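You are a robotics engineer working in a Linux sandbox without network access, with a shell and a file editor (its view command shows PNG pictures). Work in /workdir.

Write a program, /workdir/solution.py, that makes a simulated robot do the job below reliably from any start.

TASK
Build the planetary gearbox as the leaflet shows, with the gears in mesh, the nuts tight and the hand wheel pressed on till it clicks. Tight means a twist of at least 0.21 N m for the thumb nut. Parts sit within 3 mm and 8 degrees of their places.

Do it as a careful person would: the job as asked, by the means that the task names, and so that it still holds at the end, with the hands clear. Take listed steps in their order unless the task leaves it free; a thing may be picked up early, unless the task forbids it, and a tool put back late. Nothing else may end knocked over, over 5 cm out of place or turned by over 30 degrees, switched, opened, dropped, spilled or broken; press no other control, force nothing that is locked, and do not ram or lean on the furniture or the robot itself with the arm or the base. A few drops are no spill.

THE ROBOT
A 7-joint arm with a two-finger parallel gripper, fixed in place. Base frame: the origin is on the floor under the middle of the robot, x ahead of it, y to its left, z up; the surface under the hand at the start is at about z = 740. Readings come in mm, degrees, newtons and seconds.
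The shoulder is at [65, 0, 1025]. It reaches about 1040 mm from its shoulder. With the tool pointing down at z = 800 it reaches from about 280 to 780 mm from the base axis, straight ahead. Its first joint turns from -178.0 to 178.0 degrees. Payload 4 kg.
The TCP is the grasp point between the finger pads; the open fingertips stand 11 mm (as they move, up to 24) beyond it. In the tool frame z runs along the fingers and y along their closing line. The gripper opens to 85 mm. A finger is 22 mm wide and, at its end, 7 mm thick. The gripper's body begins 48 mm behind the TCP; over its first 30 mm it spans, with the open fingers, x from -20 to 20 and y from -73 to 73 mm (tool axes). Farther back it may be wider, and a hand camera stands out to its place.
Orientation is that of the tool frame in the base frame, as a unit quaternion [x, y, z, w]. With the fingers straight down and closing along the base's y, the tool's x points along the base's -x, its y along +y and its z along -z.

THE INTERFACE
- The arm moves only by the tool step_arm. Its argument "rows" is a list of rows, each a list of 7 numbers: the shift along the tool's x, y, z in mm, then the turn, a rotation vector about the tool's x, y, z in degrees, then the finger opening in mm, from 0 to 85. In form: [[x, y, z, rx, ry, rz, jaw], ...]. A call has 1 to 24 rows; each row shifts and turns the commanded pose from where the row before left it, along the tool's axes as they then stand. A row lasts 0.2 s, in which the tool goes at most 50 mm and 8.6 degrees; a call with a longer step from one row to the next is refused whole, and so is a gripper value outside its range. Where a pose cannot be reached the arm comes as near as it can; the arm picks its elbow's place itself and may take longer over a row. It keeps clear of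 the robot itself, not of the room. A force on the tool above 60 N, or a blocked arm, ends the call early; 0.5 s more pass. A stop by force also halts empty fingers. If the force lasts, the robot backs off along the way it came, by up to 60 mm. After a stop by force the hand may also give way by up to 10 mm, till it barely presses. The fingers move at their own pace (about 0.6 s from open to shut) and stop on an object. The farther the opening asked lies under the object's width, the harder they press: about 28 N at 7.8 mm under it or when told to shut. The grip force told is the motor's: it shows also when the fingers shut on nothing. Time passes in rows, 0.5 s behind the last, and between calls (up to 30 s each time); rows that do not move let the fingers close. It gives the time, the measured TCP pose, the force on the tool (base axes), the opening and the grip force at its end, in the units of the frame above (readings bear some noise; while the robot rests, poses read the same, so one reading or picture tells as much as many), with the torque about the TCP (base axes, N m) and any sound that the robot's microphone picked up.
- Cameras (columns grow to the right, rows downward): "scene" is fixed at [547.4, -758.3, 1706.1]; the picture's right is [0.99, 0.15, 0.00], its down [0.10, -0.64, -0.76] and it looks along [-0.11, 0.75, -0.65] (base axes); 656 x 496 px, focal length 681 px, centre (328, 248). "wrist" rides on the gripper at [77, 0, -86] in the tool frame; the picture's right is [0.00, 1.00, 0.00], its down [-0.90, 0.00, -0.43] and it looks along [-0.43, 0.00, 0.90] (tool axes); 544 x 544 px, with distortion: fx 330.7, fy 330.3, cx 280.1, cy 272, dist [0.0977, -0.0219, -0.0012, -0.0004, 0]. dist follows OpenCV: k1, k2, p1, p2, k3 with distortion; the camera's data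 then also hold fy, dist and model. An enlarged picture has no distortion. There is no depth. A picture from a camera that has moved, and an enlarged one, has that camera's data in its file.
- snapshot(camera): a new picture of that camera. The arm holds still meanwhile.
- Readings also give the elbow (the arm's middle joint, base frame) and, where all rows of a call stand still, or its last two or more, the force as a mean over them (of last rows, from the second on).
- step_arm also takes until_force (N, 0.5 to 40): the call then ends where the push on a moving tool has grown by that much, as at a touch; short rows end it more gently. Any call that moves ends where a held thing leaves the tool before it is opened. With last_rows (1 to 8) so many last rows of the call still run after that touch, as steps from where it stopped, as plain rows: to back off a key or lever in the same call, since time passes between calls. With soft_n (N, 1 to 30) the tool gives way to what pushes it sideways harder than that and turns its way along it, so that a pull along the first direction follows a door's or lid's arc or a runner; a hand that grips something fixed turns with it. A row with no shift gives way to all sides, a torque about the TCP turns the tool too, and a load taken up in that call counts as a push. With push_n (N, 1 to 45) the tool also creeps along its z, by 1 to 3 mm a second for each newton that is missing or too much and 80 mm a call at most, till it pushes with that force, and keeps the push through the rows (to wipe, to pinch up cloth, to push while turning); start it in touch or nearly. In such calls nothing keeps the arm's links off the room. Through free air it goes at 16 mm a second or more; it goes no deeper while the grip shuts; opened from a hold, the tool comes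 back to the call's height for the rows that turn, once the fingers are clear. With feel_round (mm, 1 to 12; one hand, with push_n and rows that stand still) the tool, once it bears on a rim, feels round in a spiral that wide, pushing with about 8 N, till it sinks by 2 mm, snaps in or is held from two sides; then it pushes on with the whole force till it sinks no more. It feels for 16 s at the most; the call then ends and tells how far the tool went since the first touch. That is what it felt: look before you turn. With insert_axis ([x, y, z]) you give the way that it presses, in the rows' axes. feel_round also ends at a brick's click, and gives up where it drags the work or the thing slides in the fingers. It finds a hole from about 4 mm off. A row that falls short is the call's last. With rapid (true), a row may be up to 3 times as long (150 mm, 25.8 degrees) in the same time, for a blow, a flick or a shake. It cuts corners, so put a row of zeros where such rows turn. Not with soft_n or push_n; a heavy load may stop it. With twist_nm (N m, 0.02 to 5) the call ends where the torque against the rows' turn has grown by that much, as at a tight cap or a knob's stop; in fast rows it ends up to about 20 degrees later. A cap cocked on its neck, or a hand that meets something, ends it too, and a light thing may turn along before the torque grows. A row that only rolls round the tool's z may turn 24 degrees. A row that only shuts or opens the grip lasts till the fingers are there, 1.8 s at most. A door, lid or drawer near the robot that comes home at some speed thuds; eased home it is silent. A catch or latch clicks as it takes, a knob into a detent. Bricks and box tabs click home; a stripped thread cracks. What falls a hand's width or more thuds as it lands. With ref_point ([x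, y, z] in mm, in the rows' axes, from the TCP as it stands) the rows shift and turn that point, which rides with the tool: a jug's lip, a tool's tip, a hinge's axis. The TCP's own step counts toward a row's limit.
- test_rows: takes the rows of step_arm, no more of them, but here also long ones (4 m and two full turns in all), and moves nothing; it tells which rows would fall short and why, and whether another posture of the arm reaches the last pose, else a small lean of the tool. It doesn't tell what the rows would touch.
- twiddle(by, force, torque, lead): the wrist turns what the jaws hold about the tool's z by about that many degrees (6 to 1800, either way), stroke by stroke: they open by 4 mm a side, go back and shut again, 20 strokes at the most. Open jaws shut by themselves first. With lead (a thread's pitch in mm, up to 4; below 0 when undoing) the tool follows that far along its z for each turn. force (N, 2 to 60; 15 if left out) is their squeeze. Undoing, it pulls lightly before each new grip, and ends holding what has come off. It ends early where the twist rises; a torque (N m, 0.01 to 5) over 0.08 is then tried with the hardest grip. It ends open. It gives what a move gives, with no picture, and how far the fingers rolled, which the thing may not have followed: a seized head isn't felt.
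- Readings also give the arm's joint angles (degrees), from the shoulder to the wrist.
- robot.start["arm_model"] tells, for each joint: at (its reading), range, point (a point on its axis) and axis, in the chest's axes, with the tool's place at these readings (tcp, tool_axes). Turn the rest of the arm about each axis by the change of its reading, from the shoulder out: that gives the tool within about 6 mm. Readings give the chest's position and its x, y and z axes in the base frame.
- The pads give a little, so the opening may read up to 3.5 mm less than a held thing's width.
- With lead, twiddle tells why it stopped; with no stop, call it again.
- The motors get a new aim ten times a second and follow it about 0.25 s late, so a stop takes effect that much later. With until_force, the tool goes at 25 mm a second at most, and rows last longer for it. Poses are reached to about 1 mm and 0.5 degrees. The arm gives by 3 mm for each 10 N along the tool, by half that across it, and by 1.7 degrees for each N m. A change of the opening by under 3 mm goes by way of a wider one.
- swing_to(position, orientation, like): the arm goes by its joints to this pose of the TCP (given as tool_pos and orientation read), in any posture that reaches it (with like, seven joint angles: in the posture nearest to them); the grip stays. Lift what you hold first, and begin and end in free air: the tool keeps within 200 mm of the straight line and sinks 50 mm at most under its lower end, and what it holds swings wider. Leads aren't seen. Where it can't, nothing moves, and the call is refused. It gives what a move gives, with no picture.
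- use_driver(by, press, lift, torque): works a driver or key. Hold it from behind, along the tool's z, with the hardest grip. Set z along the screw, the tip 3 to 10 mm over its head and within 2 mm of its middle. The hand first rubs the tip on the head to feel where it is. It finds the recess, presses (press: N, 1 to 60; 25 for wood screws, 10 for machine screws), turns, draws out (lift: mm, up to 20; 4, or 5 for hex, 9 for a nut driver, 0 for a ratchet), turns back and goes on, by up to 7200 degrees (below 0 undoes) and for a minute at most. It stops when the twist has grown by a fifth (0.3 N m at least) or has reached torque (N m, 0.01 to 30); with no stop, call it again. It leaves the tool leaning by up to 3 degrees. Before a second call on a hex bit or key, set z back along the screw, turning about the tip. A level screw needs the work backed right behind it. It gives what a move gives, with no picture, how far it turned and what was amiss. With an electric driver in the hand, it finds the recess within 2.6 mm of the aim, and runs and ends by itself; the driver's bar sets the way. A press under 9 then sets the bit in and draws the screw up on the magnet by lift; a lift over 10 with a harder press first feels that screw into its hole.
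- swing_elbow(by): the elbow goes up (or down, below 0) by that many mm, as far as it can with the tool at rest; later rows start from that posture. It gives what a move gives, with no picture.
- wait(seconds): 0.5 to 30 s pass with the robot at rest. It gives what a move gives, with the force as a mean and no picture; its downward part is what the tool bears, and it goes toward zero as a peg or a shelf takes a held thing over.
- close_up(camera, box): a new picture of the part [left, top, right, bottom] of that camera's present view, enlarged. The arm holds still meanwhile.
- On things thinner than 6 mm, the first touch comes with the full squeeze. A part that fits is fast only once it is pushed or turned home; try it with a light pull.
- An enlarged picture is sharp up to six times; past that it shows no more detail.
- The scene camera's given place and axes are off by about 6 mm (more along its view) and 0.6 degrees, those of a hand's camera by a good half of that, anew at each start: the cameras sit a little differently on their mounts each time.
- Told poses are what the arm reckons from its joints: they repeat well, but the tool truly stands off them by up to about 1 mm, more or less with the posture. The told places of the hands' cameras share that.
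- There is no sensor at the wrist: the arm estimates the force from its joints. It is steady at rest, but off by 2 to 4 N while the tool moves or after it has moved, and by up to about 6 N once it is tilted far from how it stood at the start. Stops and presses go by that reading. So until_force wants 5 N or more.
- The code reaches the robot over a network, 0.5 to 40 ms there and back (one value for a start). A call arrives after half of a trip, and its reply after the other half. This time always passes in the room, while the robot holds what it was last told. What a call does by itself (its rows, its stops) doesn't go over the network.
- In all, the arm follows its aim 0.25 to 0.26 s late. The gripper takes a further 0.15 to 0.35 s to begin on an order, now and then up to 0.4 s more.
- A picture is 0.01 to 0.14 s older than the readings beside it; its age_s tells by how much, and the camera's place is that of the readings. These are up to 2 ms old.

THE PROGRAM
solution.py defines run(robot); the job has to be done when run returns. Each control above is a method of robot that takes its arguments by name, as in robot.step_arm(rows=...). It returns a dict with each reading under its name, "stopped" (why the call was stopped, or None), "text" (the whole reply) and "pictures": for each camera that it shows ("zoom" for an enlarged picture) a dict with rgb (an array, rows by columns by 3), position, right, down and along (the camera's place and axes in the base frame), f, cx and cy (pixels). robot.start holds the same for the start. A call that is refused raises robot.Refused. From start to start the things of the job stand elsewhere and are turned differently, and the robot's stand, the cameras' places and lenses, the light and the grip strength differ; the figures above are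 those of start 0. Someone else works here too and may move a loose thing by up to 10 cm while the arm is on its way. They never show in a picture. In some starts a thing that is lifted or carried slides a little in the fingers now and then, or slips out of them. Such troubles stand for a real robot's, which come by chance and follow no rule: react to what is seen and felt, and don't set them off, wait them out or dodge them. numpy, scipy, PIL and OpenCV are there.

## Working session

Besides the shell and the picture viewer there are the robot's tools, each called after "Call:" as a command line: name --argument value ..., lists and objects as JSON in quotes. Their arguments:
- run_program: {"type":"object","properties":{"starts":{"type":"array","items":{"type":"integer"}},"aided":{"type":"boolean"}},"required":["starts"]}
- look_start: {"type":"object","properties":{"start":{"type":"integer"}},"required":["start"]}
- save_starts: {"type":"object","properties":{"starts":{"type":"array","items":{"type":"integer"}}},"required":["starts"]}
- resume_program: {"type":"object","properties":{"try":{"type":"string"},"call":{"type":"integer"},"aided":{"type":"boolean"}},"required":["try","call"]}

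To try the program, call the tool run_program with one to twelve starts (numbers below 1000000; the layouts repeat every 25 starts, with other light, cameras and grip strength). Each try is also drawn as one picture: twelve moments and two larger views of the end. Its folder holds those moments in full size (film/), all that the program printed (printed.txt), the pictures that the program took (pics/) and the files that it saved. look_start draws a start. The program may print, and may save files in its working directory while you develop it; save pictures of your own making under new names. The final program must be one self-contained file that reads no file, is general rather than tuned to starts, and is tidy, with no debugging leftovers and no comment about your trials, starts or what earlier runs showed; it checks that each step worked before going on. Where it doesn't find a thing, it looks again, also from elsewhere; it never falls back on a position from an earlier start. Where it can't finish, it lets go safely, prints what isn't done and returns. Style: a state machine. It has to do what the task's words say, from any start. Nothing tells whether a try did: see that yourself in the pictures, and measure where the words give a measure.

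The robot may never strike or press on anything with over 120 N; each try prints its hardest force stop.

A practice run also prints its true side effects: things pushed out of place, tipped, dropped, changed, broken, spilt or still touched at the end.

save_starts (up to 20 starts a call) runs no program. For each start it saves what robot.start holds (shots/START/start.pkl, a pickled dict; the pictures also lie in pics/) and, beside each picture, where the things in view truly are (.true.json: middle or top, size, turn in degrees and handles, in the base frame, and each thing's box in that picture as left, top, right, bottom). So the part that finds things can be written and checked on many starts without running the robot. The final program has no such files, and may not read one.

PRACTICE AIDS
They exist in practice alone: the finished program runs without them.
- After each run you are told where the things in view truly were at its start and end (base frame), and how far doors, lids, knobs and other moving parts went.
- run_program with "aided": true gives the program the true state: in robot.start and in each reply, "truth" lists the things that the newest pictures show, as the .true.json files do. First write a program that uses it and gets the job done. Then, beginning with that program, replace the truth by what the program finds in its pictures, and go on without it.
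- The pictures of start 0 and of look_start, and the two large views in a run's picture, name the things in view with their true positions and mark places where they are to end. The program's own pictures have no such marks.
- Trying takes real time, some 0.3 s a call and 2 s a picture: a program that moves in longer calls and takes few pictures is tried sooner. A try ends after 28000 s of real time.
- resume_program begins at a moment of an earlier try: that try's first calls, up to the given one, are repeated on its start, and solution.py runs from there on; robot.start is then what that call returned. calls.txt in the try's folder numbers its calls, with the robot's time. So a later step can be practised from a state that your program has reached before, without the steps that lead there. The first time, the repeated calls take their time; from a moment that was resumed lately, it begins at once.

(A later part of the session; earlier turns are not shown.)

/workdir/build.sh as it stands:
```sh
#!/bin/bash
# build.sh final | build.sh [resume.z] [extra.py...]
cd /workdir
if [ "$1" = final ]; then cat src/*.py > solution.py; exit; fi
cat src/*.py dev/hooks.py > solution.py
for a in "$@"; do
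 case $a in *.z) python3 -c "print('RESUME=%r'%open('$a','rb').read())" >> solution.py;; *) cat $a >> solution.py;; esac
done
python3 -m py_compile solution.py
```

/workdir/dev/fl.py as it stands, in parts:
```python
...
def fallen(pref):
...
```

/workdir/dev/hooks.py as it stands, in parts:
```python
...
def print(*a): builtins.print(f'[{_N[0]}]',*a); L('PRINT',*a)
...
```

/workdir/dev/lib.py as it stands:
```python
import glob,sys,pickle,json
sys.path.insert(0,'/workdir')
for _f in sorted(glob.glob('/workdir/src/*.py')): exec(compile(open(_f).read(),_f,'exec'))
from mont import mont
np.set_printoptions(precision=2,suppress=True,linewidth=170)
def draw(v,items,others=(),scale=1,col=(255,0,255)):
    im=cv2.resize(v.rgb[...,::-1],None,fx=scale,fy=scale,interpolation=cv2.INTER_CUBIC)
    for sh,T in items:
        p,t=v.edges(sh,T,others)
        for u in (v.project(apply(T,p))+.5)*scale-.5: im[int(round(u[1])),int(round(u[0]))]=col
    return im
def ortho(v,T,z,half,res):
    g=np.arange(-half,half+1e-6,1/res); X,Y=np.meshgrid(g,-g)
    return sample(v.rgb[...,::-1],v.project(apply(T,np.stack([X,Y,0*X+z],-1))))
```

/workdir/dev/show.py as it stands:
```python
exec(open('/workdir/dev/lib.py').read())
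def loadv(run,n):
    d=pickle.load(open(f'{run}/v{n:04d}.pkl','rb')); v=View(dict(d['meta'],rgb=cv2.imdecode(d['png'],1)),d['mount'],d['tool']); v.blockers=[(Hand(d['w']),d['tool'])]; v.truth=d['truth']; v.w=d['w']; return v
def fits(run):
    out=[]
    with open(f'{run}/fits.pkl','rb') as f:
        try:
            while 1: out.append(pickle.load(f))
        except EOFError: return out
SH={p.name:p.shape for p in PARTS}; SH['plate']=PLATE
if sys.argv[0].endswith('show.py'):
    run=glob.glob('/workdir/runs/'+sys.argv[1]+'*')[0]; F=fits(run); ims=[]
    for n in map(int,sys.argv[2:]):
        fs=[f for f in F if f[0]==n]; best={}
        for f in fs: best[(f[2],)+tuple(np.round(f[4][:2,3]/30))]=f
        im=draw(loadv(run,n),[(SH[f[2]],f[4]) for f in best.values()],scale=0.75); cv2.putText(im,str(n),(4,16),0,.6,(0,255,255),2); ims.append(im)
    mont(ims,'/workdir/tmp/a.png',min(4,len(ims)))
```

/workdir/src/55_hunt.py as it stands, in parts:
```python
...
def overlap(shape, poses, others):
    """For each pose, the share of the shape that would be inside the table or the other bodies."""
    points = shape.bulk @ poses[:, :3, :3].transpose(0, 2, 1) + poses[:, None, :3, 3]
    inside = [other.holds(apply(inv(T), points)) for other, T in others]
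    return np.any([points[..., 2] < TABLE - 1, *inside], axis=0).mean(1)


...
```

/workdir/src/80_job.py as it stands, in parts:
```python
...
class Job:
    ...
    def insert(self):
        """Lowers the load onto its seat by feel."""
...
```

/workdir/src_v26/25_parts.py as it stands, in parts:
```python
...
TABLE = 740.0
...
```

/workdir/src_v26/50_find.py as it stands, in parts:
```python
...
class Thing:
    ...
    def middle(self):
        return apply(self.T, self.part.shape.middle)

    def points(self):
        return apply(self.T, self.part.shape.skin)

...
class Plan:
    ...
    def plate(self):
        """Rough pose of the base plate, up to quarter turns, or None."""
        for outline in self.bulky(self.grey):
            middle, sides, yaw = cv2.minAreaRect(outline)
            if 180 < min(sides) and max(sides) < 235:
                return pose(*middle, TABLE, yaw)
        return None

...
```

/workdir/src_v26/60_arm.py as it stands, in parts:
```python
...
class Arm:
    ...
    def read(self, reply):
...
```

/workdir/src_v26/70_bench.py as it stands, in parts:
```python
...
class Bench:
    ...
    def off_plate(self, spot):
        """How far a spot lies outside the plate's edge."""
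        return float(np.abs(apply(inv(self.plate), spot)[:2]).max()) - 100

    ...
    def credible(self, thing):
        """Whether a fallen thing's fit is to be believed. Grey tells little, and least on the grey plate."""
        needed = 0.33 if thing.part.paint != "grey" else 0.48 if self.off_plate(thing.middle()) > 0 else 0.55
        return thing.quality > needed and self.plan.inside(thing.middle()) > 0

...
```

```bash
cd /workdir && cat src/60_arm.py src/55_hunt.py
```

```text
# ---------------------------------------------------------------- the arm


class Slipped(Exception):
    """The fingers have lost what they held."""


class Blocked(Exception):
    """The arm did not get where it was sent."""


class Arm:
    """Moves the tool through poses in the base frame.

    Rows act on the commanded pose, which no reading gives and round which the tool strays a little;
    a Kalman filter keeps track of it."""

    NOISE = np.diag([0.45] * 3 + [0.2] * 3) ** 2
    ROLL = 136.0

    def __init__(self, robot):
        self.robot = robot
        model, chest = robot.start["arm_model"], np.array(robot.start["chest position"])
        joints = np.array(model["point"])
        self.shoulder = chest + [joints[0, 0], joints[0, 1], joints[1, 2]]
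        self.upper_arm, self.forearm = np.linalg.norm(joints[[3, 5]] - joints[[1, 3]], axis=1)
        self.hand = np.linalg.norm(np.array(model["tcp"]) - joints[5])
        self.wrist_limit = model["range"][5][1]
        self.held, self.heard = 0.0, ""
        self.read(robot.start)
        self.jaw = min(85.0, self.width)
        self.forget_aim()

    def read(self, reply):
        self.reply = reply
        self.T = np.eye(4)
        self.T[:3, :3] = Rotation.from_quat(reply["orientation"]).as_matrix()
        self.T[:3, 3] = reply["tool_pos"]
        self.width = reply["width"]
        self.heard += "".join(line for line in reply["text"].splitlines() if line.startswith("heard"))
        self.at_rest = False
        if self.width < self.held - 6:
            self.held = 0.0
            self.forget_aim()
            raise Slipped("slipped from the fingers")
        return reply

    def forget_aim(self):
        self.aim, self.doubt = self.T.copy(), self.NOISE * 9

    def track_aim(self, aim, free):
        aim = twist(untwist(aim))
        x, y, z = np.radians(aim[:3, 3] - self.aim[:3, 3])
        carry = np.eye(6)
        carry[:3, 3:] = [[0, z, -y], [-z, 0, x], [y, -x, 0]]
        self.aim, self.doubt = aim, carry @ self.doubt @ carry.T + self.NOISE * 0.02
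        if free:
            turn = Rotation.from_matrix(self.T[:3, :3] @ aim[:3, :3].T).as_rotvec(degrees=True)
            miss = np.r_[self.T[:3, 3] - aim[:3, 3], turn]
            weighed = np.linalg.solve(self.doubt + self.NOISE, miss)
            if miss @ weighed > 40:
                self.forget_aim()
                return
            fix = twist(self.doubt @ weighed)
            self.aim = placed(fix @ aim, aim[:3, 3] + fix[:3, 3])
            self.doubt = self.doubt - self.doubt @ np.linalg.solve(self.doubt + self.NOISE, self.doubt)

    def control(self, name, **arguments):
        """Any control after which the commanded pose is not known."""
        reply = self.read(getattr(self.robot, name)(**arguments))
        self.forget_aim()
        return reply

    def unwind(self, before):
        """Rolls the open fingers until the wrist has room for a turn by so many degrees."""
        wound = self.reply["joint angles"][6] - math.copysign(min(abs(before), 150) / 2, before)
        if self.reply["finger_force"] < 2 and abs(wound) > 60:
            self.move(self.aim @ pose(yaw=wound / 2), self.aim @ pose(yaw=wound))

    def screw(self, by, torque):
        """Turns a nut, which leaves the fingers open. Says whether the twist rose to the torque."""
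        self.unwind(by)
        self.held = 0.0
        reply = self.control("twiddle", by=by, torque=torque, lead=math.copysign(THREAD_PITCH, by))
        self.jaw = self.width
        return "torque asked for" in (reply["stopped"] or "")

    def wring(self, width):
        """Turns a seated nut a little farther with the hardest grip, and gives the twist that this took.

        The torque reading drifts, so the twist is taken as its fall when the fingers open."""
        self.unwind(6)
        self.set_jaw(0)
        self.move(self.aim @ pose(yaw=6), free=False)
        twisted = self.reply["torque"]
        self.move(self.aim, jaw=width + 8, free=False)
        return float(np.subtract(self.reply["torque"], twisted) @ self.T[:3, 2])

    def move(self, *poses, jaw=None, step=30.0, free=True, **options):
        """Goes through the poses in straight lines. Returns why it was stopped, or None."""
        self.jaw = self.jaw if jaw is None else float(jaw)
        way = [self.aim]
        for goal in poses:
            start, change = way[-1], untwist(inv(way[-1]) @ goal)
            count = math.ceil(max(np.linalg.norm(change[:3]) / step, np.linalg.norm(change[3:]) / 8.0, 1e-6))
            way += [blend(start, goal, (k + 1) / count) for k in range(count)]
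        for first in range(0, len(way) - 1, 24):
            leg = way[first:first + 25]
            rows = [[*map(float, untwist(inv(a) @ b)), self.jaw] for a, b in zip(leg, leg[1:])]
            stopped = self.read(self.robot.step_arm(rows=rows, **options))["stopped"]
            if stopped and "on the row's line" in stopped and len(poses) == 1:
                line = unit(leg[-1][:3, 3] - leg[0][:3, 3])
                self.track_aim(pose(*line * (line @ (self.T[:3, 3] - self.aim[:3, 3]))) @ self.aim, False)
                return stopped
            if stopped or "push_n" in options or "soft_n" in options:
                self.forget_aim()
                return stopped
            self.track_aim(self.aim @ inv(leg[0]) @ leg[-1], free)
        return None

    def glide(self, *poses, **options):
        """A move through free air, which has to arrive."""
        stopped = self.move(*poses, **options)
        if stopped or np.abs(untwist(inv(self.T) @ poses[-1])).max() > 4:
            raise Blocked(stopped or "the arm fell short")

    def feel(self, dz, force, step=2.5):
        """Goes straight up or down until the force has grown by so much; says whether it has."""
        return self.move(raised(self.aim, dz), step=step, until_force=force, free=False) is not None

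    def set_jaw(self, opening, free=False):
        self.held = 0.0
        self.move(self.aim, self.aim, jaw=opening, free=free)

    def pinch(self, width):
        """Shuts the fingers hard on a thing of this width; says whether it is between them."""
        self.set_jaw(max(0.0, width - 10))
        self.held = width if -4.5 < self.width - width < 3 else 0.0
        return self.held > 0

    def rest(self):
        """Lets the last creep of a move die away."""
        if not self.at_rest:
            self.read(self.robot.wait(seconds=0.7))
            self.at_rest = True

    def bearing(self, position):
        """Distance and direction of a position, seen from the arm's foot."""
        x, y = np.asarray(position)[:2] - self.shoulder[:2]
        return math.hypot(x, y), math.degrees(math.atan2(y, x))

    def stance(self, radius, azimuth, z, roll=0.0, lean=0.0, cant=0.0):
        """Tool pose from polar coordinates. With no roll the camera is on the far side; lean tips outward."""
        return (pose(*self.shoulder[:2], 0, azimuth) @ twist([radius, 0, z, cant, -lean, 0])
                @ pose(yaw=roll) @ DOWN)

    def coordinates(self, T):
        """The inverse of stance."""
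        radius, azimuth = self.bearing(T[:3, 3])
        local = pose(yaw=-azimuth) @ T @ DOWN
        tip = unit(np.cross([0, 0, 1], local[:3, 2])) * tilt_of(local)
        return np.array([radius, azimuth, T[2, 3], yaw_of(twist([0, 0, 0, *-tip]) @ local), -tip[1], tip[0]])

    def strain(self, T):
        """How far a pose asks too much of the arm's length or of its wrist; 0 if it is within reach."""
        way = T[:3, 3] - self.hand * T[:3, 2] - self.shoulder
        span, full = float(np.linalg.norm(way)), self.upper_arm + self.forearm
        if not 0.37 * full < span < 0.984 * full:
            return max(0.37 * full - span, span - 0.984 * full) + 1
        droop = math.acos((self.forearm ** 2 + span ** 2 - self.upper_arm ** 2) / (2 * self.forearm * span))
        pitch = math.asin(way[2] / span) - droop
        forearm = np.r_[unit(way[:2]) * math.cos(pitch), math.sin(pitch)]
        bend = math.degrees(math.acos(np.clip(forearm @ T[:3, 2], -1, 1)))
        return max(0.0, bend + 8 - self.wrist_limit, abs(self.coordinates(T)[3]) - self.ROLL)


class Eye:
    """The wrist camera."""

    def __init__(self, robot, arm):
        self.robot, self.arm = robot, arm
        self.lens = View(robot.start["pictures"]["wrist"])
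        self.told, self.count = inv(arm.T) @ self.lens.told, 1
        self.mount = np.eye(4)

    def view(self, picture):
        view = View(picture, self.mount)
        self.count += 1
        if self.count < 16:
            self.told = blend(self.told, inv(self.arm.T) @ view.told, 1 / self.count)
        view.tool = view.told @ inv(self.told)
        view.blockers = [(Hand(self.arm.width), view.tool)]
        return view

    def look(self):
        self.arm.rest()
        return self.view(self.robot.snapshot(camera="wrist")["pictures"]["wrist"])

    def close_up(self, points, margin=12):
        """An enlarged picture of as many of the points as the camera sees."""
        self.arm.rest()
        size = self.lens.size
        pixels = np.clip(self.lens.project(points, self.arm.T @ self.told @ self.mount), 0, size)
        low, high = pixels.min(0), pixels.max(0)
        half = int(np.clip((high - low).max() / 2 + margin, size.min() / 10, size.min() / 2 - 1))
        middle = np.clip((low + high) / 2, half, size - half).astype(int)
        box = [*(middle - half).tolist(), *(middle + half).tolist()]
        return self.view(self.robot.close_up(camera="wrist", box=box)["pictures"]["zoom"])



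# ---------------------------------------------------------------- parts in any pose


def novelty(view, others):
    """Mask of the pixels that lie off the edges of the other bodies."""
    novel = np.ones(view.size[::-1], np.uint8)
    for shape, T in others:
        width = round(0.8 * view.pixels_per_mm(T[:3, 3]))
        for pixel in np.round(view.project(apply(T, view.edges(shape, T, others)[0]))).astype(int).tolist():
            cv2.circle(novel, pixel, width, 0, cv2.FILLED)
    return novel


def clues(view, novel, paint, blur):
    """A picture's novel edges and, as a third layer, the nearness of a paint, spread over `blur` pixels."""
    brush = cv2.getStructuringElement(cv2.MORPH_ELLIPSE, (2 * int(blur) + 1,) * 2)
    nearness = cv2.GaussianBlur(cv2.dilate(paint.astype(np.float32), brush), (0, 0), blur)
    return np.dstack([view.field(blur, novel), nearness])


def support(view, layers, shape, poses):
    """How well a close-up's clues bear out each of many poses."""
    local = (inv(view.T) @ poses).astype(np.float32)
    turns, shifts = local[:, :3, :3].transpose(0, 2, 1), local[:, None, :3, 3]
    eyes = -(shifts @ local[:, :3, :3])[:, 0] - shape.middle
    sides, which = np.unique(np.argmax(eyes @ SIDES.T, axis=1), return_inverse=True)
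    sights = np.array([shape.sight(side) for side in sides])[which]
    points, tangents = sights[:, 0] @ turns + shifts, sights[:, 1] @ turns
    xy = points[..., :2] / np.maximum(points[..., 2:], 1)
    ax, ay = np.moveaxis(tangents[..., :2] - xy * tangents[..., 2:], 2, 0)
    found = sample(layers, xy * view.f + view.centre)
    edges = (found[..., 0] * (ay * ay - ax * ax) - found[..., 1] * 2 * ax * ay) / (ax * ax + ay * ay + 1e-6)
    return (np.clip(edges, -0.2, 1) + found[..., 2]).mean(1)


def overlap(shape, poses, others):
    """For each pose, the share of the shape that would be inside the table or the other bodies."""
    points = shape.bulk @ poses[:, :3, :3].transpose(0, 2, 1) + poses[:, None, :3, 3]
    inside = [other.holds(apply(inv(T), points)) for other, T in others]
    return np.any([points[..., 2] < TABLE - 1, *inside], axis=0).mean(1)


def hunt(views, paints, shape, poses, others, blurs):
    """Climbs from many guessed poses to those that fit the close-ups and their paint masks best."""
    random, kept = np.random.default_rng(0), 240
    novels, middle = [novelty(view, others) for view in views], np.median(poses[:, :3, 3], axis=0)
    for blur in blurs:
        layers = [clues(view, novel, paint, blur * view.pixels_per_mm(middle))
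                  for view, novel, paint in zip(views, novels, paints)]

        def scores(many):
            return np.concatenate([np.mean([support(*clue, shape, some) for clue in zip(views, layers)], axis=0)
                                   - overlap(shape, some, others)
                                   for some in np.array_split(many, len(many) // 2000 + 1)])

        poses, kept = poses[np.argsort(-scores(poses))[:kept]], max(kept // 2, 16)
        for spread in (1.0, 1.0, 0.7, 0.7, 0.4):
            steps = random.normal(0, spread * blur, (len(poses), 12, 6)) * np.repeat([0.7, 45 / shape.size], 3)
            steps[:, 0] = 0
            brood = poses[:, None] @ pose(*shape.middle) @ twist(steps) @ pose(*-shape.middle)
            merit = scores(brood.reshape(-1, 4, 4)).reshape(len(poses), -1)
            poses = brood[np.arange(len(poses)), merit.argmax(1)][np.argsort(-merit.max(1))]
    return poses[:2]


def fallen_poses(views, paints, shape, spot, reach, count=60000):
    """Guesses at how a dropped part lies near a spot, each touching a place where the pictures show its paint."""
    random = np.random.default_rng(count)
    places = random.uniform([-reach, -reach, 0], [reach, reach, 100], (30000, 8, 3)) + [*spot[:2], TABLE]
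    votes = sum(sample(paint, view.project(places)) for view, paint in zip(views, paints))
    weights = (30.0 ** votes).ravel().astype(float)
    places = random.choice(places.reshape(-1, 3), count, p=weights / weights.sum())
    tilts = random.normal(0, 14, count)
    if shape.radius < 50:
        flat = random.choice([0, 90, 90, 180], count) + tilts * (shape.radius > 30)
        tilts = np.where(random.random(count) < 0.5, random.uniform(0, 180, count), flat)
    poses = np.tile(np.eye(4), (count, 1, 1))
    spins = random.uniform(0, 360, (2, count))
    poses[:, :3, :3] = Rotation.from_euler("zyz", np.c_[spins[0], tilts, spins[1]], degrees=True).as_matrix()
    poses[:, :3, 3] = places - (poses[:, :3, :3] @ random.choice(shape.skin, count)[..., None])[..., 0]
    return poses


def find_fallen(views, paints, part, spot, reach, others):
    """The part in whatever pose fits best near a spot, from close-ups taken on several sides."""
    shape = part.shape
    guesses = fallen_poses(views, paints, shape, spot, reach)
    poses = hunt(views, paints, shape, guesses, others, np.geomspace(1.8 + shape.size / 30, 0.5, 5))
    things = [Thing(part, *refine(views, shape, T, (3, 3, 3, 8, 8, 8), others=others))
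              for T in (*poses, poses[0] @ shape.flip, poses[0] @ pose(z=shape.height) @ DOWN)]
    for thing in things:
        thing.quality *= overlap(shape, thing.T[None], others)[0] < 0.25
    thing = max(things, key=lambda thing: thing.quality)
    if part.reversible and tilt_of(thing.T) > 90:
        thing.T = thing.T @ shape.flip
    if not shape.period:
        thing.T = thing.T @ pose(yaw=math.degrees(math.atan2(thing.T[2, 1], thing.T[2, 0])))
    return thing


def find_held(view, paint, load):
    """The load as it now sits in the fingers, in the tool's frame; it may have slid, tipped or spun."""
    shape, pads = load.part.shape, view.tool @ pose(z=18)
    options = dict(sigma=(2, 2, 0.6, 0.7, 0.7, 3), pivot=pads, reaches=(1.0, 0.7, 0.5, 0.3, 0.25))
    T, quality = refine([view], shape, search(view, shape, [view.tool @ load.T], 2, 0.3)[0], **options)
    if quality < 0.85 or np.linalg.norm(T[:3, 3] - (view.tool @ load.T)[:3, 3]) > 1:
        random = np.random.default_rng(0)
        slides = random.normal(0, [1.5, 0.5, 6, 1.5, 5, 1], (8000, 6)) * random.uniform(0, 1.6, (8000, 1))
        spins = random.uniform(-1, 1, (8000, 6)) * [0, 0, 0, 0, 0, 15 * (shape.radius < 30)]
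        guesses = pads @ twist(slides) @ inv(pads) @ view.tool @ load.T @ twist(spins)
        for guess in hunt([view], [paint], shape, guesses, [], (0.9, 0.5, 0.3)):
            other, merit = refine([view], shape, guess, **options)
            if merit > quality + 0.08:
                T, quality = other, merit
    return Thing(load.part, inv(view.tool) @ T, quality)
```

```bash
cd /workdir && ls runs | sed 's/_start.*//' | uniq -c | tail -12; cat dev/fl.py | head -40; (timeout 200 python3 dev/fl.py 026 | head -70)
```

```text
     12 015
     12 016
      1 017
     12 018
      1 019
      1 020
      1 021
      1 022
      1 023
      1 024
     12 025
     12 026
import re,sys,glob,numpy as np
def fallen(pref):
  for run in sorted(glob.glob(f'/workdir/runs/{pref}*')):
    part=''
    for l in open(run+'/dev.log'):
        m=re.search(r"STATE \w+ \(\d+, '(.*)'\)",l)
        if m: part=m[1]
        m=re.search(r'FALLEN (\[.*?\]) (\[.*?\]) q=([\d.]+) \[(.*?)\] (\d+) (\d+)s (.*)',l)
        if m:
            mid=np.array(list(map(float,m[4].split()))); spot=np.array(eval(m[2])); tr=eval(m[7])
            t=min(tr,key=lambda t:np.linalg.norm(t[0]-mid),default=None)
            yield dict(run=run,part=part,ns=eval(m[1]),spot=spot,q=float(m[3]),mid=mid,tilt=int(m[5]),secs=int(m[6]),truth=tr,near=t)
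if __name__=='__main__':
  for f in fallen(sys.argv[1]):
    t=f['near']; d=np.linalg.norm(t[0]-f['mid']) if t else 999
    if d<12 or f['q']>0.45: print(f['run'][-2:],f['ns'][2],f['part'].split()[-1] if 'gear' not in f['part'] else f['part'].split()[0],f['q'],f['tilt'],f"z{f['mid'][2]:.0f}",'| d',round(d,1),t and t[1])
50 198 ring 0.92 0 z759 | d 9.9 0
50 453 spacer 0.66 0 z761 | d 1.9 0
50 465 spacer 0.63 1 z760 | d 1.4 0
50 477 spacer 0.7 0 z760 | d 1.7 0
50 489 spacer 0.65 0 z761 | d 1.9 0
50 501 spacer 0.67 0 z761 | d 1.7 0
50 513 spacer 0.7 0 z760 | d 1.7 0
50 525 spacer 0.7 1 z761 | d 1.6 0
50 567 spacer 0.62 1 z760 | d 1.9 0
50 579 spacer 0.7 1 z761 | d 1.8 0
50 591 spacer 0.65 1 z760 | d 2.0 0
50 603 spacer 0.7 1 z761 | d 1.9 0
50 615 spacer 0.69 1 z761 | d 1.9 0
50 628 spacer 0.68 1 z761 | d 1.7 0
50 640 spacer 0.7 1 z761 | d 1.7 0
50 652 spacer 0.61 1 z760 | d 2.0 0
51 524 nut 0.71 180 z748 | d 1.4 180
51 550 nut 0.68 90 z754 | d 1.0 90
51 636 nut 0.67 180 z785 | d 1.2 180
51 654 nut 0.69 180 z785 | d 1.7 180
51 672 nut 0.68 180 z785 | d 1.6 180
51 696 nut 0.71 180 z748 | d 0.8 180
51 721 nut 0.74 90 z754 | d 0.3 90
53 113 bush 0.54 90 z747 | d 0.7 90
53 226 ring 0.9 0 z749 | d 10.0 0
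54 91 carrier 0.13 6 z770 | d 8.1 104
54 121 carrier 0.19 3 z773 | d 9.6 104
54 183 carrier 0.12 1 z768 | d 6.0 104
54 213 carrier 0.12 5 z767 | d 10.1 104
54 223 carrier 0.18 6 z775 | d 8.4 104
54 278 carrier 0.12 3 z768 | d 4.7 104
54 288 carrier 0.13 5 z769 | d 8.6 104
54 308 carrier 0.16 27 z778 | d 11.9 104
54 318 carrier 0.17 14 z776 | d 8.6 104
54 360 carrier 0.57 76 z784 | d 31.4 104
55 128 bush 0.68 89 z747 | d 1.7 90
55 547 nut 0.65 90 z764 | d 1.4 90
57 476 nut 0.76 180 z748 | d 1.9 180
57 501 nut 0.71 90 z755 | d 1.0 90
58 372 spacer 0.64 89 z750 | d 1.7 90
59 262 bush 0.63 89 z747 | d 2.8 90
59 291 bush 0.56 89 z747 | d 2.1 90
60 214 ring 0.93 0 z749 | d 11.1 0
60 241 ring 0.91 5 z754 | d 10.3 5
60 498 spacer 0.61 88 z749 | d 0.9 90
61 84 carrier 0.84 10 z764 | d 8.3 10
61 286 planet 0.52 117 z758 | d 1.2 118
61 312 planet 0.56 90 z760 | d 1.8 90
```

```bash
cd /workdir && cat > tmp/z.py <<'E'
import sys; sys.path.insert(0,'dev')
from fl import *
for p in ('015','018','025','026'):
  for f in fallen(p):
    t=f['near']; d=np.linalg.norm(t[0]-f['mid']) if t else 999
    if 0.27<f['q']<0.5 and 'nut' not in f['part'] and 'spacer' not in f['part']:
        print(p,f['run'][-3:],f['ns'][2],f['part'],f['q'],f['tilt'],round(d,1),t and t[1])
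E
python3 tmp/z.py; grep -n "paint" src/25_parts.py | head -20; grep -n "= Part(" src/25_parts.py
```

```text
015 t54 134 planet bush 0.48 90 0.8 90
015 t54 297 planet bush 0.41 16 2.7 0
015 t54 437 planet gear 0.43 90 1.3 90
015 t54 564 planet gear 0.42 90 1.4 90
015 t54 640 planet gear 0.4 90 1.4 90
015 t54 692 planet gear 0.41 90 1.3 90
015 t54 702 planet gear 0.38 90 1.4 90
015 t54 750 planet gear 0.4 90 1.4 90
015 t54 802 planet gear 0.38 90 1.3 90
015 t54 812 planet gear 0.4 90 1.5 90
015 t56 359 planet bush 0.49 90 0.7 90
015 t56 508 planet gear 0.45 180 1.1 180
015 t56 518 planet gear 0.44 180 0.8 180
015 t56 538 planet gear 0.45 179 0.9 180
015 t56 622 planet gear 0.44 180 1.0 180
015 t56 692 planet gear 0.49 180 1.0 180
015 t56 737 planet gear 0.46 179 0.9 180
015 t56 759 planet gear 0.48 180 1.0 180
015 t56 779 planet gear 0.41 179 1.3 180
015 t56 847 planet gear 0.42 179 0.8 180
015 t56 902 planet gear 0.46 179 1.2 180
015 t57 149 planet bush 0.49 90 0.9 90
015 t57 438 planet gear 0.34 104 1.1 105
015 t57 448 planet gear 0.4 105 1.2 105
015 t57 458 planet gear 0.34 102 1.4 105
015 t57 478 planet gear 0.37 104 1.1 105
015 t57 621 planet gear 0.33 101 0.5 102
015 t57 631 planet gear 0.34 101 0.6 102
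015 t57 673 planet gear 0.37 102 0.7 102
015 t57 715 planet gear 0.37 101 0.6 102
015 t57 725 planet gear 0.35 102 0.7 102
015 t57 770 planet gear 0.34 102 0.6 102
015 t57 780 planet gear 0.36 101 0.8 102
026 159 145 planet bush 0.32 90 159.0 0
48:    shape.paint(circle(53), 16, 0, cut=True)
147:    def __init__(self, name, shape, paint, area, pinches, makeshifts=(), reversible=False):
148:        self.name, self.shape, self.paint, self.area = name, shape, paint, area
154:CARRIER = Part("planet carrier", carrier_shape(), "red", (1200, 4500), across_arms(28), across_arms(38))
155:BUSH = Part("planet bush", tube_shape(7, 30, 4.3), "gold", (50, 700), all_round(9, 14, 21), end_to_end(30), True)
156:RING = Part("ring gear", ring_shape(), "grey", (3500, 9500), on_ring_wall(25), on_ring_wall(45, 55), True)
157:PLANET = Part("planet gear", planet_shape(), "blue", (450, 2000), all_round(17.7, 23, 12), OVER_TEETH + end_to_end(30))
158:SUN = Part("sun gear", sun_shape(), "gold", (450, 1900), all_round(33, 14, 22), OVER_TEETH + all_round(19, 14, 22))
159:SPACER = Part("spacer", tube_shape(9, 20, 4.45), "green", (110, 750), all_round(3, 18, 17), end_to_end(20), True)
160:BRIDGE = Part("bearing bridge", bridge_shape(), "grey", (3000, 8500), across_arms(29), across_arms(48), True)
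161:NUT = Part("thumb nut", nut_shape(), "grey", (220, 1000), all_round(3, 27.5, 11), end_to_end(14))
162:WHEEL = Part("hand wheel", wheel_shape(), "orange", (500, 2100), all_round(3, 38.5, 13), end_to_end(19.3))
```

```bash
cd /workdir && python3 - <<'E'
p='src/70_bench.py'; s=open(p).read()
old='''        """Whether a fallen thing's fit is to be believed. Grey tells little, and least on the grey plate."""
        needed = 0.33 if thing.part.paint != "grey" else 0.48 if self.off_plate(thing.middle()) > 0 else 0.55
'''
new='''        """Whether a fallen thing's fit is to be believed. Small ones tell less, grey ones on the grey plate least."""
        if thing.part.paint == "grey":
            needed = 0.48 if self.off_plate(thing.middle()) > 0 else 0.55
        else:
            needed = 0.33 if thing.part.shape.radius > 10 else 0.39
'''
assert old in s
open(p,'w').write(s.replace(old,new))
E
cat dev/x3.py dev/x9.py; ./build.sh dev/x3.py dev/x9.py; awk 'length>120{print FILENAME": "FNR}' src/*.py
```

```text
# practice only: open the fingers on the way once per step, to exercise the recovery
_carry=Pilot.carry; _dropped=set(); _rng=[None]
def _c(self,goal,load):
    job=_J[0]; k=job.steps.index(job.step); arm=self.arm
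    if _rng[0] is None: _rng[0]=np.random.default_rng(int(self.bench.plate[0,3]*1000)+SEED)
    if sys._getframe(1).f_code.co_name!='carry' or k in _dropped or _rng[0].random()>CHANCE(job.step.part): _dropped.add(k); return _carry(self,goal,load)
    _dropped.add(k); glide=arm.glide
    def g(*way,**o):
        ok=[i for i,T in enumerate(way) if i>0 and WHERE(self.bench.off_plate(apply(T,load.middle())))] or [1]
        n=int(_rng[0].choice(ok)); way=list(way)+[way[-1]]*3; m=max(1,n-2)
        glide(*way[:m],**o)
        leg=[arm.aim]+way[m:m+4]; rows=[]
        for i,(a,b) in enumerate(zip(leg,leg[1:])):
            d=untwist(inv(a)@b); c=math.ceil(max(np.linalg.norm(d[:3])/26,np.linalg.norm(d[3:])/8,1e-6))
            rows+=[[*map(float,d/c),arm.held+5.0 if i else arm.jaw]]*c
        w=arm.held; arm.held=0; arm.control('step_arm',rows=rows); arm.jaw=w+5
        L('PRINT dropped at',apply(inv(self.bench.plate)@arm.T,load.T[:3,3]).round()); raise Slipped('test drop')
    arm.glide=g
    try: _carry(self,goal,load)
    finally: del arm.glide
Pilot.carry=_c
SEED=0; CHANCE=lambda p:0.7; WHERE=lambda d:d>25
SEED=5; CHANCE=lambda p:0.28; WHERE=lambda d:True
```

Call:
run_program --starts '[154,151,178]' --aided true

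```text
start 154: the program ran to its end; ended at 1662 s after 733 calls; force stops 0; side effects: none; picture: runs/027_start154/film.png
truly, at the start (base frame, mm): planet carrier middle [199.0, 413.0, 759.0], turned 145.0 degrees; ring gear middle [309.0, 545.0, 748.0], turned -78.0 degrees; sun gear middle [172.0, 725.0, 773.0], turned -125.0 degrees; bearing bridge middle [867.0, 68.0, 744.0], turned -25.0 degrees; planet gear middle [88.0, 446.0, 755.0], turned -72.0 degrees; planet bush middle [324.0, 158.0, 755.0], turned 9.0 degrees; spacer middle [232.0, 277.0, 750.0], turned -14.0 degrees; planet gear middle [118.0, 578.0, 755.0], turned 4.0 degrees; planet bush middle [569.0, 296.0, 755.0], turned -113.0 degrees; spacer middle [613.0, 194.0, 750.0], turned 145.0 degrees; planet gear middle [84.0, 661.0, 755.0], turned 141.0 degrees; planet bush middle [374.0, 125.0, 755.0], turned -161.0 degrees; spacer middle [302.0, 203.0, 750.0], turned -118.0 degrees; thumb nut middle [501.0, 78.0, 747.0], turned 69.0 degrees; thumb nut middle [462.0, 20.0, 747.0], turned -110.0 degrees; thumb nut middle [693.0, 256.0, 747.0], turned -106.0 degrees
truly, at the end (base frame, mm): planet carrier middle [408.0, 349.0, 771.0], turned 75.0 degrees; ring gear middle [411.0, 340.0, 769.0], turned -45.0 degrees; sun gear middle [417.0, 347.0, 795.0], turned 178.0 degrees; bearing bridge middle [404.0, 334.0, 802.0], turned -45.0 degrees; planet gear middle [427.0, 312.0, 776.0], turned -74.0 degrees; planet bush middle [382.0, 357.0, 776.0], turned -8.0 degrees; spacer middle [398.0, 419.0, 787.0], turned -56.0 degrees; planet gear middle [382.0, 357.0, 776.0], turned -75.0 degrees; planet bush middle [443.0, 372.0, 776.0], turned -74.0 degrees; planet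 gear middle [442.0, 373.0, 776.0], turned 106.0 degrees; planet bush middle [426.0, 312.0, 776.0], turned 21.0 degrees; spacer middle [365.0, 294.0, 787.0], turned -115.0 degrees; thumb nut middle [398.0, 418.0, 813.0], turned -29.0 degrees; thumb nut middle [365.0, 294.0, 813.0], turned -97.0 degrees; thumb nut middle [489.0, 328.0, 813.0], turned -5.0 degrees; hand wheel middle [417.0, 346.0, 827.0], turned -2.0 degrees
[67] planet carrier: test drop
[76] planet carrier: not seen standing there
[118] planet bush: test drop
[186] planet bush: test drop
[305] planet gear: test drop
[349] planet gear: test drop
[733] the gearbox is built

start 151: the program ran to its end; ended at 664 s after 276 calls; force stops 0; side effects: none; picture: runs/027_start151/film.png
truly, at the start (base frame, mm): planet carrier middle [285.0, 330.0, 759.0], turned -94.0 degrees; ring gear middle [339.0, 604.0, 748.0], turned 148.0 degrees; sun gear middle [142.0, 567.0, 773.0], turned 74.0 degrees; bearing bridge middle [667.0, 251.0, 744.0], turned 39.0 degrees; planet gear middle [212.0, 470.0, 755.0], turned 154.0 degrees; planet bush middle [762.0, 160.0, 755.0], turned 18.0 degrees; spacer middle [293.0, 216.0, 750.0], turned -178.0 degrees; planet gear middle [29.0, 559.0, 755.0], turned 135.0 degrees; planet bush middle [623.0, 2.0, 755.0], turned -87.0 degrees; spacer middle [221.0, 397.0, 750.0], turned 107.0 degrees; planet gear middle [205.0, 756.0, 755.0], turned 64.0 degrees; planet bush middle [640.0, -104.0, 755.0], turned 144.0 degrees; spacer middle [573.0, -86.0, 750.0], turned -151.0 degrees; thumb nut middle [823.0, 63.0, 747.0], turned 30.0 degrees; thumb nut middle [560.0, 12.0, 747.0], turned 3.0 degrees; thumb nut middle [412.0, 117.0, 747.0], turned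 55.0 degrees
truly, at the end (base frame, mm): planet carrier middle [388.0, 317.0, 769.0], turned -137.0 degrees; ring gear middle [339.0, 604.0, 748.0], turned 148.0 degrees; sun gear middle [142.0, 567.0, 773.0], turned 74.0 degrees; bearing bridge middle [667.0, 251.0, 744.0], turned 39.0 degrees; planet gear middle [212.0, 470.0, 755.0], turned 154.0 degrees; planet bush middle [762.0, 160.0, 755.0], turned 18.0 degrees; spacer middle [293.0, 216.0, 750.0], turned -178.0 degrees; planet gear middle [29.0, 559.0, 755.0], turned 135.0 degrees; planet bush middle [623.0, 2.0, 755.0], turned -87.0 degrees; spacer middle [221.0, 397.0, 750.0], turned 107.0 degrees; planet gear middle [205.0, 756.0, 755.0], turned 64.0 degrees; planet bush middle [640.0, -104.0, 755.0], turned 144.0 degrees; spacer middle [573.0, -86.0, 750.0], turned -151.0 degrees; thumb nut middle [823.0, 63.0, 747.0], turned 30.0 degrees; thumb nut middle [560.0, 12.0, 747.0], turned 3.0 degrees; thumb nut middle [412.0, 117.0, 747.0], turned 55.0 degrees
[61] planet carrier: test drop
[75] planet carrier: no room for the fingers
[87] planet carrier: no room for the fingers
[99] planet carrier: no room for the fingers
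[111] planet carrier: no room for the fingers
[123] planet carrier: no room for the fingers
[135] planet carrier: no room for the fingers
[147] planet carrier: no room for the fingers
[189] planet carrier: no room for the fingers
[202] planet carrier: no room for the fingers
[214] planet carrier: no room for the fingers
[227] planet carrier: no room for the fingers
[239] planet carrier: no room for the fingers
[251] planet carrier: no room for the fingers
[263] planet carrier: no room for the fingers
[275] planet carrier: no room for the fingers
[276] not done: planet carrier, planet bush, planet bush, planet bush, ring gear, planet gear, planet gear, planet gear, sun gear, spacer, spacer, spacer, bearing bridge, thumb nut, thumb nut, thumb nut, hand wheel

start 178: the program ran to its end; ended at 1686 s after 803 calls; force stops 0; side effects: none; picture: runs/027_start178/film.png
truly, at the start (base frame, mm): planet carrier middle [141.0, 544.0, 759.0], turned -9.0 degrees; ring gear middle [329.0, 594.0, 748.0], turned 35.0 degrees; sun gear middle [91.0, 706.0, 773.0], turned 174.0 degrees; bearing bridge middle [758.0, 136.0, 744.0], turned -43.0 degrees; planet gear middle [18.0, 616.0, 755.0], turned -27.0 degrees; planet bush middle [541.0, 192.0, 755.0], turned 132.0 degrees; spacer middle [507.0, 50.0, 750.0], turned -138.0 degrees; planet gear middle [214.0, 667.0, 755.0], turned 151.0 degrees; planet bush middle [561.0, 28.0, 755.0], turned 143.0 degrees; spacer middle [304.0, 340.0, 750.0], turned 144.0 degrees; planet gear middle [312.0, 870.0, 755.0], turned -150.0 degrees; planet bush middle [244.0, 351.0, 755.0], turned 64.0 degrees; spacer middle [542.0, 127.0, 750.0], turned -19.0 degrees; thumb nut middle [646.0, 66.0, 747.0],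 turned 1.0 degrees; thumb nut middle [532.0, 348.0, 747.0], turned -51.0 degrees; thumb nut middle [642.0, 430.0, 747.0], turned 0.0 degrees
truly, at the end (base frame, mm): planet carrier middle [424.0, 424.0, 771.0], turned -45.0 degrees; ring gear middle [411.0, 411.0, 769.0], turned -45.0 degrees; sun gear middle [417.0, 417.0, 795.0], turned -177.0 degrees; bearing bridge middle [412.0, 435.0, 802.0], turned -165.0 degrees; planet gear middle [427.0, 382.0, 776.0], turned -47.0 degrees; planet bush middle [442.0, 443.0, 776.0], turned 170.0 degrees; spacer middle [398.0, 489.0, 787.0], turned -128.0 degrees; planet gear middle [382.0, 427.0, 776.0], turned 74.0 degrees; planet bush middle [427.0, 383.0, 776.0], turned -139.0 degrees; spacer middle [365.0, 365.0, 787.0], turned 135.0 degrees; planet gear middle [443.0, 443.0, 776.0], turned -167.0 degrees; planet bush middle [383.0, 427.0, 776.0], turned 78.0 degrees; thumb nut middle [365.0, 365.0, 813.0], turned 20.0 degrees; thumb nut middle [489.0, 398.0, 813.0], turned 123.0 degrees; thumb nut middle [398.0, 489.0, 813.0], turned -126.0 degrees; hand wheel middle [417.0, 417.0, 827.0], turned 91.0 degrees
[91] planet bush: test drop
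[430] bearing bridge: test drop
[803] the gearbox is built
```

```bash
cd /workdir && grep -n "FALLEN" runs/027_start151/dev.log | head -3 | cut -c1-250; python3 dev/show.py 027_start151 $(grep -m1 FALLEN runs/027_start151/dev.log | sed 's/.*FALLEN \[\([0-9, ]*\)\].*/\1/; s/,//g')
```

```text
76:[75]    FALLEN [69, 72, 75] [382.0, 323.0, 770.0] q=0.84 [382.23 322.46 740.37] 180 7s [([388.0, 317.0, 769.0], 0)]
91:[87]    FALLEN [81, 84, 87] [383.0, 323.0, 770.0] q=0.86 [382.45 322.4  740.1 ] 180 10s [([388.0, 317.0, 769.0], 0)]
106:[99]    FALLEN [93, 96, 99] [383.0, 323.0, 770.0] q=0.84 [382.32 322.52 740.03] 180 8s [([388.0, 317.0, 769.0], 0)]
```

View /workdir/tmp/a.png

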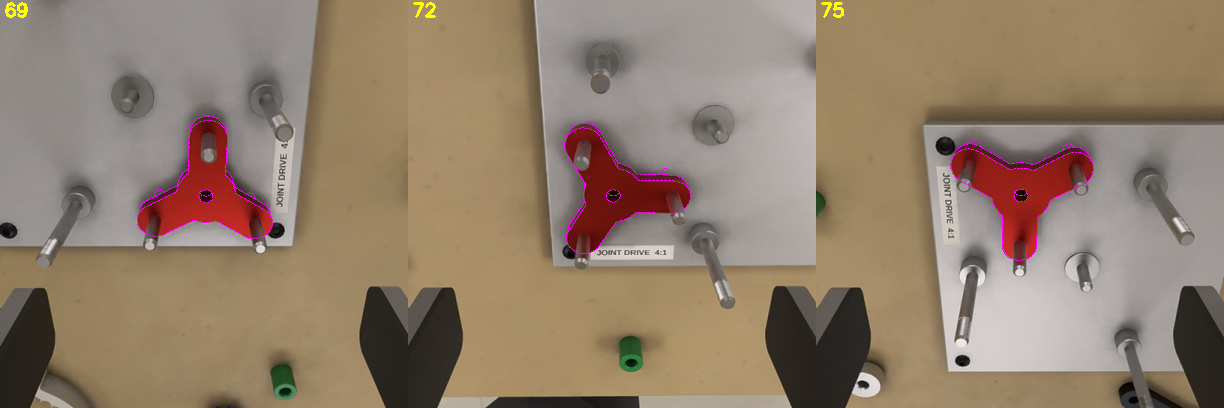

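```bash
cd /workdir && python3 - <<'E'
p='src/55_hunt.py'; s=open(p).read()
old='''        thing.quality *= overlap(shape, thing.T[None], others)[0] < 0.25
'''
new='''        thing.quality *= overlap(shape, thing.T[None], others)[0] < 0.25 and thing.points()[:, 2].min() > TABLE - 5
'''
assert old in s
open(p,'w').write(s.replace(old,new))
E
cat dev/p4.py; sed -n 1,153p src/20_shape.py
```

```text
# rerun find_fallen offline on all logged cases
exec(open('/workdir/dev/h3.py').read())
sys.path.insert(0,'/workdir/dev'); from fl import fallen
from multiprocessing import Pool
cv2.setNumThreads(1)
def one(f):
    job=getjob(f['run'],f['ns'][0]); b=job.bench; part=next(p for p in PARTS if p.name==f['part'])
    b.loose=[t for t in b.loose if t.part is not RING or part is not BRIDGE]
    views=[loadv(f['run'],n) for n in f['ns']]; others=b.built()+[t.body() for t in b.loose]
    known=[t.middle() for t in b.loose+b.fitted if t.part is part]
    tr=[t for t in f['truth'] if all(np.linalg.norm(k-t[0])>12+part.shape.radius/4 for k in known) and np.linalg.norm((t[0]-f['spot'])[:2])<60]
    t0=time.time(); th=find_fallen(views,[b.traces(v,part.paint) for v in views],part,f['spot'],65,others)
    d=min([np.linalg.norm(t[0]-th.middle()) for t in tr],default=-1)
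    return f"{part.name:14s} {'present' if tr else 'absent '} {f['run'][-2:]} {f['ns'][2]} old {f['q']:.2f} new {th.quality:.2f} d {d:.1f} tilt {tilt_of(th.T):.0f} {tr and tr[0][1]} {time.time()-t0:.0f}s"
seen=set();cases=[]
for f in fallen(sys.argv[1]):
    key=(f['run'],f['part'],tuple((f['spot']/15).round()))
    if len(sys.argv)>3 and not re.search(sys.argv[3],f['part']): continue
    if key not in seen: seen.add(key); cases.append(f)
print(len(cases))
with Pool(int(sys.argv[2])) as p: out=p.map(one,cases,1)
open('tmp/p4.txt','w').write('\n'.join(sorted(out)))
# ---------------------------------------------------------------- shapes


class Shape:
    """A part as a stack of discs and slabs on z = 0, with the edges that a camera sees on it."""

    def __init__(self, radius, period=0, spacing=0.8):
        self.radius, self.period, self.spacing = radius, period, spacing
        self.scale = min(10.0, 600.0 / radius)
        self.half = int(radius * self.scale) + 8
        self.heights = np.zeros((2 * self.half + 1,) * 2, np.float32)
        self.floors = self.heights + 1000
        self.points, self.tangents, self.barrels, self.prisms = [], [], [], []
        self.knurl = np.zeros((0, 3))

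    def paint(self, outline, z0, z1, cut=False):
        """Fills the outline from z0 to z1, or cuts away what it holds outside that span."""
        mask = np.zeros(self.heights.shape, np.uint8)
        cv2.fillPoly(mask, [np.round((outline * self.scale + self.half) * 16).astype(np.int32)], 1, shift=4)
        low, high = (np.maximum, np.minimum) if cut else (np.minimum, np.maximum)
        self.floors[mask > 0] = low(self.floors[mask > 0], z0)
        self.heights[mask > 0] = high(self.heights[mask > 0], z1)

    def edge(self, line, z=None, closed=True):
        line = np.asarray(line, float)
        line = line if z is None else np.c_[line, np.full(len(line), z)]
        points, tangents = resampled(np.r_[line, line[:1]] if closed else line, self.spacing)
        self.points.append(points)
        self.tangents.append(tangents)

    def slab(self, outline, z0, z1, foot=True, top=True):
        outline = np.asarray(outline, float)
        self.paint(outline, z0, z1)
        self.prisms.append((outline, z0, z1))
        for z, wanted in ((z0, foot), (z1, top)):
            if wanted:
                self.edge(outline, z)

    def disc(self, radius, z0, z1, at=(0, 0), bevel=(0, 0), foot=True):
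        inset, drop = bevel
        self.slab(circle(radius, at), z0, z1 - drop, foot)
        self.barrels.append((np.asarray(at, float), radius, z0, z1 - drop))
        if inset:
            self.paint(circle(radius - inset / 2, at), z0, z1 - drop / 2)
            self.slab(circle(radius - inset, at), z1 - drop, z1, foot=False)

    def bore(self, radius, z1, at=(0, 0), bevel=0.0):
        self.paint(circle(radius, at), z1, 0, cut=True)
        self.paint(circle(radius + bevel, at), bevel, z1 - bevel, cut=True)
        for extra in sorted({0.0, bevel}):
            self.edge(circle(radius + extra, at), z1 - bevel + extra)
            self.edge(circle(radius + extra, at), bevel - extra)

    def finish(self):
        self.points, self.tangents = np.concatenate(self.points), np.concatenate(self.tangents)
        self.height = float(self.heights.max())
        self.skin = np.concatenate([np.c_[rim, np.full(len(rim), z)] for outline, z0, z1 in self.prisms
                                    for rim in [resampled(np.r_[outline, outline[:1]], 3.0)[0]]
                                    for z in np.linspace(z0, z1, math.ceil((z1 - z0) / 6) + 1)])
        brush = cv2.getStructuringElement(cv2.MORPH_ELLIPSE, (5, 5))
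        self.floors, self.heights = cv2.dilate(self.floors, brush), cv2.erode(self.heights, brush)
        self.middle, self.size = np.array([0, 0, self.height / 2]), max(self.radius, self.height / 2)
        _, z0, z1 = max(self.prisms, key=lambda prism: np.ptp(prism[0]))
        self.flip = pose(z=z0 + z1) @ DOWN
        probes = np.random.default_rng(0).uniform([-1, -1, 0], 1, (600, 3)) * [self.radius, self.radius, self.height]
        self.bulk = probes[self.holds(probes)][:20]
        self.sights = {}
        return self

    def holds(self, points):
        """Which points lie inside the shape."""
        cell = np.clip(np.round(points[..., :2] * self.scale).astype(int) + self.half, 0, 2 * self.half)
        at, z = (cell[..., 1], cell[..., 0]), points[..., 2]
        return (z > self.floors[at] + 0.1) & (z < self.heights[at] - 0.1)

    def hides(self, points, eye):
        """Which points this shape hides from the eye, all in the shape's frame."""
        ray = unit(eye - points)
        ray = np.where(np.abs(ray) < 1e-6, 1e-6, ray)
        low = ([-self.radius, -self.radius, 0] - points) / ray
        high = ([self.radius, self.radius, self.height] - points) / ray
        enter = np.maximum(np.minimum(low, high).max(1), 0.3)
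        leave = np.maximum(low, high).min(1)
        hidden = np.zeros(len(points), bool)
        cross = np.flatnonzero(leave > enter)
        if len(cross):
            share = np.linspace(0, 1, 90) ** 1.4
            reach = enter[cross, None] + (leave - enter)[cross, None] * share
            hidden[cross] = self.holds(points[cross, None] + reach[..., None] * ray[cross, None]).any(1)
        return hidden

    def edges(self, eye, knurled=False):
        """Points and directions of the edges in sight of the eye; of a knurl's ribs only the direction is true."""
        points, tangents = [self.points], [self.tangents]
        if knurled:
            points.append(self.knurl)
            tangents.append(np.tile([0, 0, 1.0], (len(self.knurl), 1)))
        for at, radius, z0, z1 in self.barrels:
            away = eye[:2] - at
            if np.hypot(*away) > 2 * radius and z1 - z0 > self.spacing:
                z = np.arange(z0 + self.spacing / 2, z1, self.spacing)
                graze = math.degrees(math.acos(radius / np.hypot(*away)))
                for side in (-graze, graze):
                    xy = at + polar(radius, math.degrees(math.atan2(away[1], away[0])) + side)
                    points.append(np.c_[np.tile(xy, (len(z), 1)), z])
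                    tangents.append(np.tile([0, 0, 1.0], (len(z), 1)))
        points, tangents = np.concatenate(points), np.concatenate(tangents)
        keep = ~self.hides(points, eye) & (np.abs((unit(eye - points) * tangents).sum(1)) < 0.97)
        return points[keep], tangents[keep]

    def sight(self, side):
        """A fixed number of the edge points and directions that show from one of the SIDES."""
        if side not in self.sights:
            edges = np.array(self.edges(self.middle + 220 * SIDES[side], knurled=True), np.float32)
            self.sights[side] = edges[:, np.linspace(0, edges.shape[1] - 1, 110).astype(int)]
        return self.sights[side]


def sphere(count):
    """Directions spread evenly all round."""
    z = np.linspace(1, -1, count)
    return np.c_[polar(np.sqrt(1 - z * z), 137.508 * np.arange(count)), z]


SIDES = sphere(200)


def resampled(line, spacing):
    """Evenly spaced points on a broken line, and its direction at each."""
    steps = np.diff(line, axis=0)
    run = np.r_[0, np.cumsum(np.linalg.norm(steps, axis=1))]
    count = max(1, round(run[-1] / spacing))
    at = (np.arange(count) + 0.5) * run[-1] / count
    return np.stack([np.interp(at, run, column) for column in line.T], 1), unit(steps[np.searchsorted(run, at) - 1])


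def circle(radius, at=(0, 0)):
    return polar(radius, np.arange(0, 360, 5.0)) + at


def around(piece, count):
    """A piece of outline, repeated round the z axis."""
    piece = np.asarray(piece, float)
    size = piece.shape[1]
    return np.concatenate([piece @ pose(yaw=360 / count * k)[:size, :size].T for k in range(count)])


def star(hub, half_width, length):
    """Outline of a round hub with three round-ended arms, the first along x."""
    root = math.degrees(math.asin(half_width / hub))
    tip = polar(half_width, np.linspace(-90, 90, 25)) + (length, 0)
    return around(np.r_[tip, polar(hub, np.linspace(root, 120 - root, 40))], 3)
```

```bash
cd /workdir && timeout 560 python3 dev/p4.py 027 2 && cat tmp/p4.txt
```

```text
7
bearing bridge present 78 444 old 0.84 new 0.84 d 18.9 tilt 25 25 6s
planet bush    present 54 132 old 0.59 new 0.58 d 1.3 tilt 89 90 10s
planet bush    present 54 201 old 0.62 new 0.63 d 1.3 tilt 90 90 9s
planet bush    present 78 105 old 0.60 new 0.61 d 1.2 tilt 90 90 9s
planet carrier present 51 75 old 0.84 new 0.82 d 7.9 tilt 0 0 10s
planet carrier present 51 87 old 0.86 new 0.82 d 7.8 tilt 0 0 10s
planet carrier present 54 85 old 0.88 new 0.88 d 10.3 tilt 12 12 10s
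```

```bash
cd /workdir && timeout 570 python3 dev/p4.py 026 2 && grep -v "absent.*new 0.[012]" tmp/p4.txt
```

```text
37
planet bush    present 53 113 old 0.54 new 0.54 d 0.6 tilt 90 90 9s
planet bush    present 55 128 old 0.68 new 0.68 d 1.8 tilt 89 90 8s
planet bush    present 59 262 old 0.63 new 0.62 d 2.8 tilt 89 90 8s
planet bush    present 59 291 old 0.56 new 0.59 d 1.7 tilt 89 90 8s
planet carrier absent  54 111 old 0.13 new 0.81 d -1.0 tilt 104 [] 9s
planet carrier absent  54 121 old 0.19 new 0.94 d -1.0 tilt 104 [] 9s
planet carrier present 54 101 old 0.15 new 0.87 d 10.1 tilt 104 104 9s
planet carrier present 54 173 old 0.17 new 0.80 d 10.1 tilt 104 104 9s
planet carrier present 54 183 old 0.12 new 0.88 d 10.2 tilt 104 104 9s
planet carrier present 54 193 old 0.15 new 0.86 d 9.9 tilt 104 104 8s
planet carrier present 54 278 old 0.12 new 0.82 d 10.0 tilt 104 104 9s
planet carrier present 54 81 old 0.19 new 0.82 d 10.2 tilt 104 104 9s
planet carrier present 54 91 old 0.13 new 0.85 d 9.9 tilt 104 104 9s
planet carrier present 61 84 old 0.84 new 0.84 d 8.3 tilt 10 10 9s
planet gear    present 61 286 old 0.52 new 0.52 d 1.2 tilt 117 118 11s
planet gear    present 61 312 old 0.56 new 0.56 d 1.8 tilt 90 90 8s
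ring gear      present 50 198 old 0.92 new 0.92 d 9.9 tilt 0 0 10s
ring gear      present 53 226 old 0.90 new 0.90 d 10.0 tilt 0 0 8s
ring gear      present 60 214 old 0.93 new 0.93 d 11.1 tilt 0 0 9s
ring gear      present 60 241 old 0.91 new 0.91 d 10.3 tilt 5 5 9s
spacer         present 50 453 old 0.66 new 0.67 d 1.8 tilt 0 0 10s
spacer         present 50 525 old 0.70 new 0.70 d 1.6 tilt 1 0 10s
spacer         present 58 372 old 0.64 new 0.64 d 1.4 tilt 89 90 8s
spacer         present 60 498 old 0.61 new 0.64 d 1.1 tilt 88 90 8s
thumb nut      absent  55 547 old 0.65 new 0.65 d -1.0 tilt 90 [] 10s
thumb nut      present 51 524 old 0.71 new 0.71 d 1.4 tilt 180 180 9s
thumb nut      present 51 550 old 0.68 new 0.67 d 1.0 tilt 91 90 8s
thumb nut      present 51 636 old 0.67 new 0.68 d 1.2 tilt 180 180 10s
thumb nut      present 51 654 old 0.69 new 0.70 d 1.7 tilt 180 180 9s
thumb nut      present 51 696 old 0.71 new 0.71 d 0.8 tilt 180 180 8s
thumb nut      present 57 476 old 0.76 new 0.77 d 1.9 tilt 180 180 9s
```

```bash
cd /workdir && echo "SEED=5; CHANCE=lambda p:0.75 if p in (CARRIER,SUN,WHEEL) else 0.4 if p is BRIDGE else 0.04; WHERE=lambda d:True" > dev/x10.py && ./build.sh dev/x3.py dev/x10.py
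```

```text
(no output)
```

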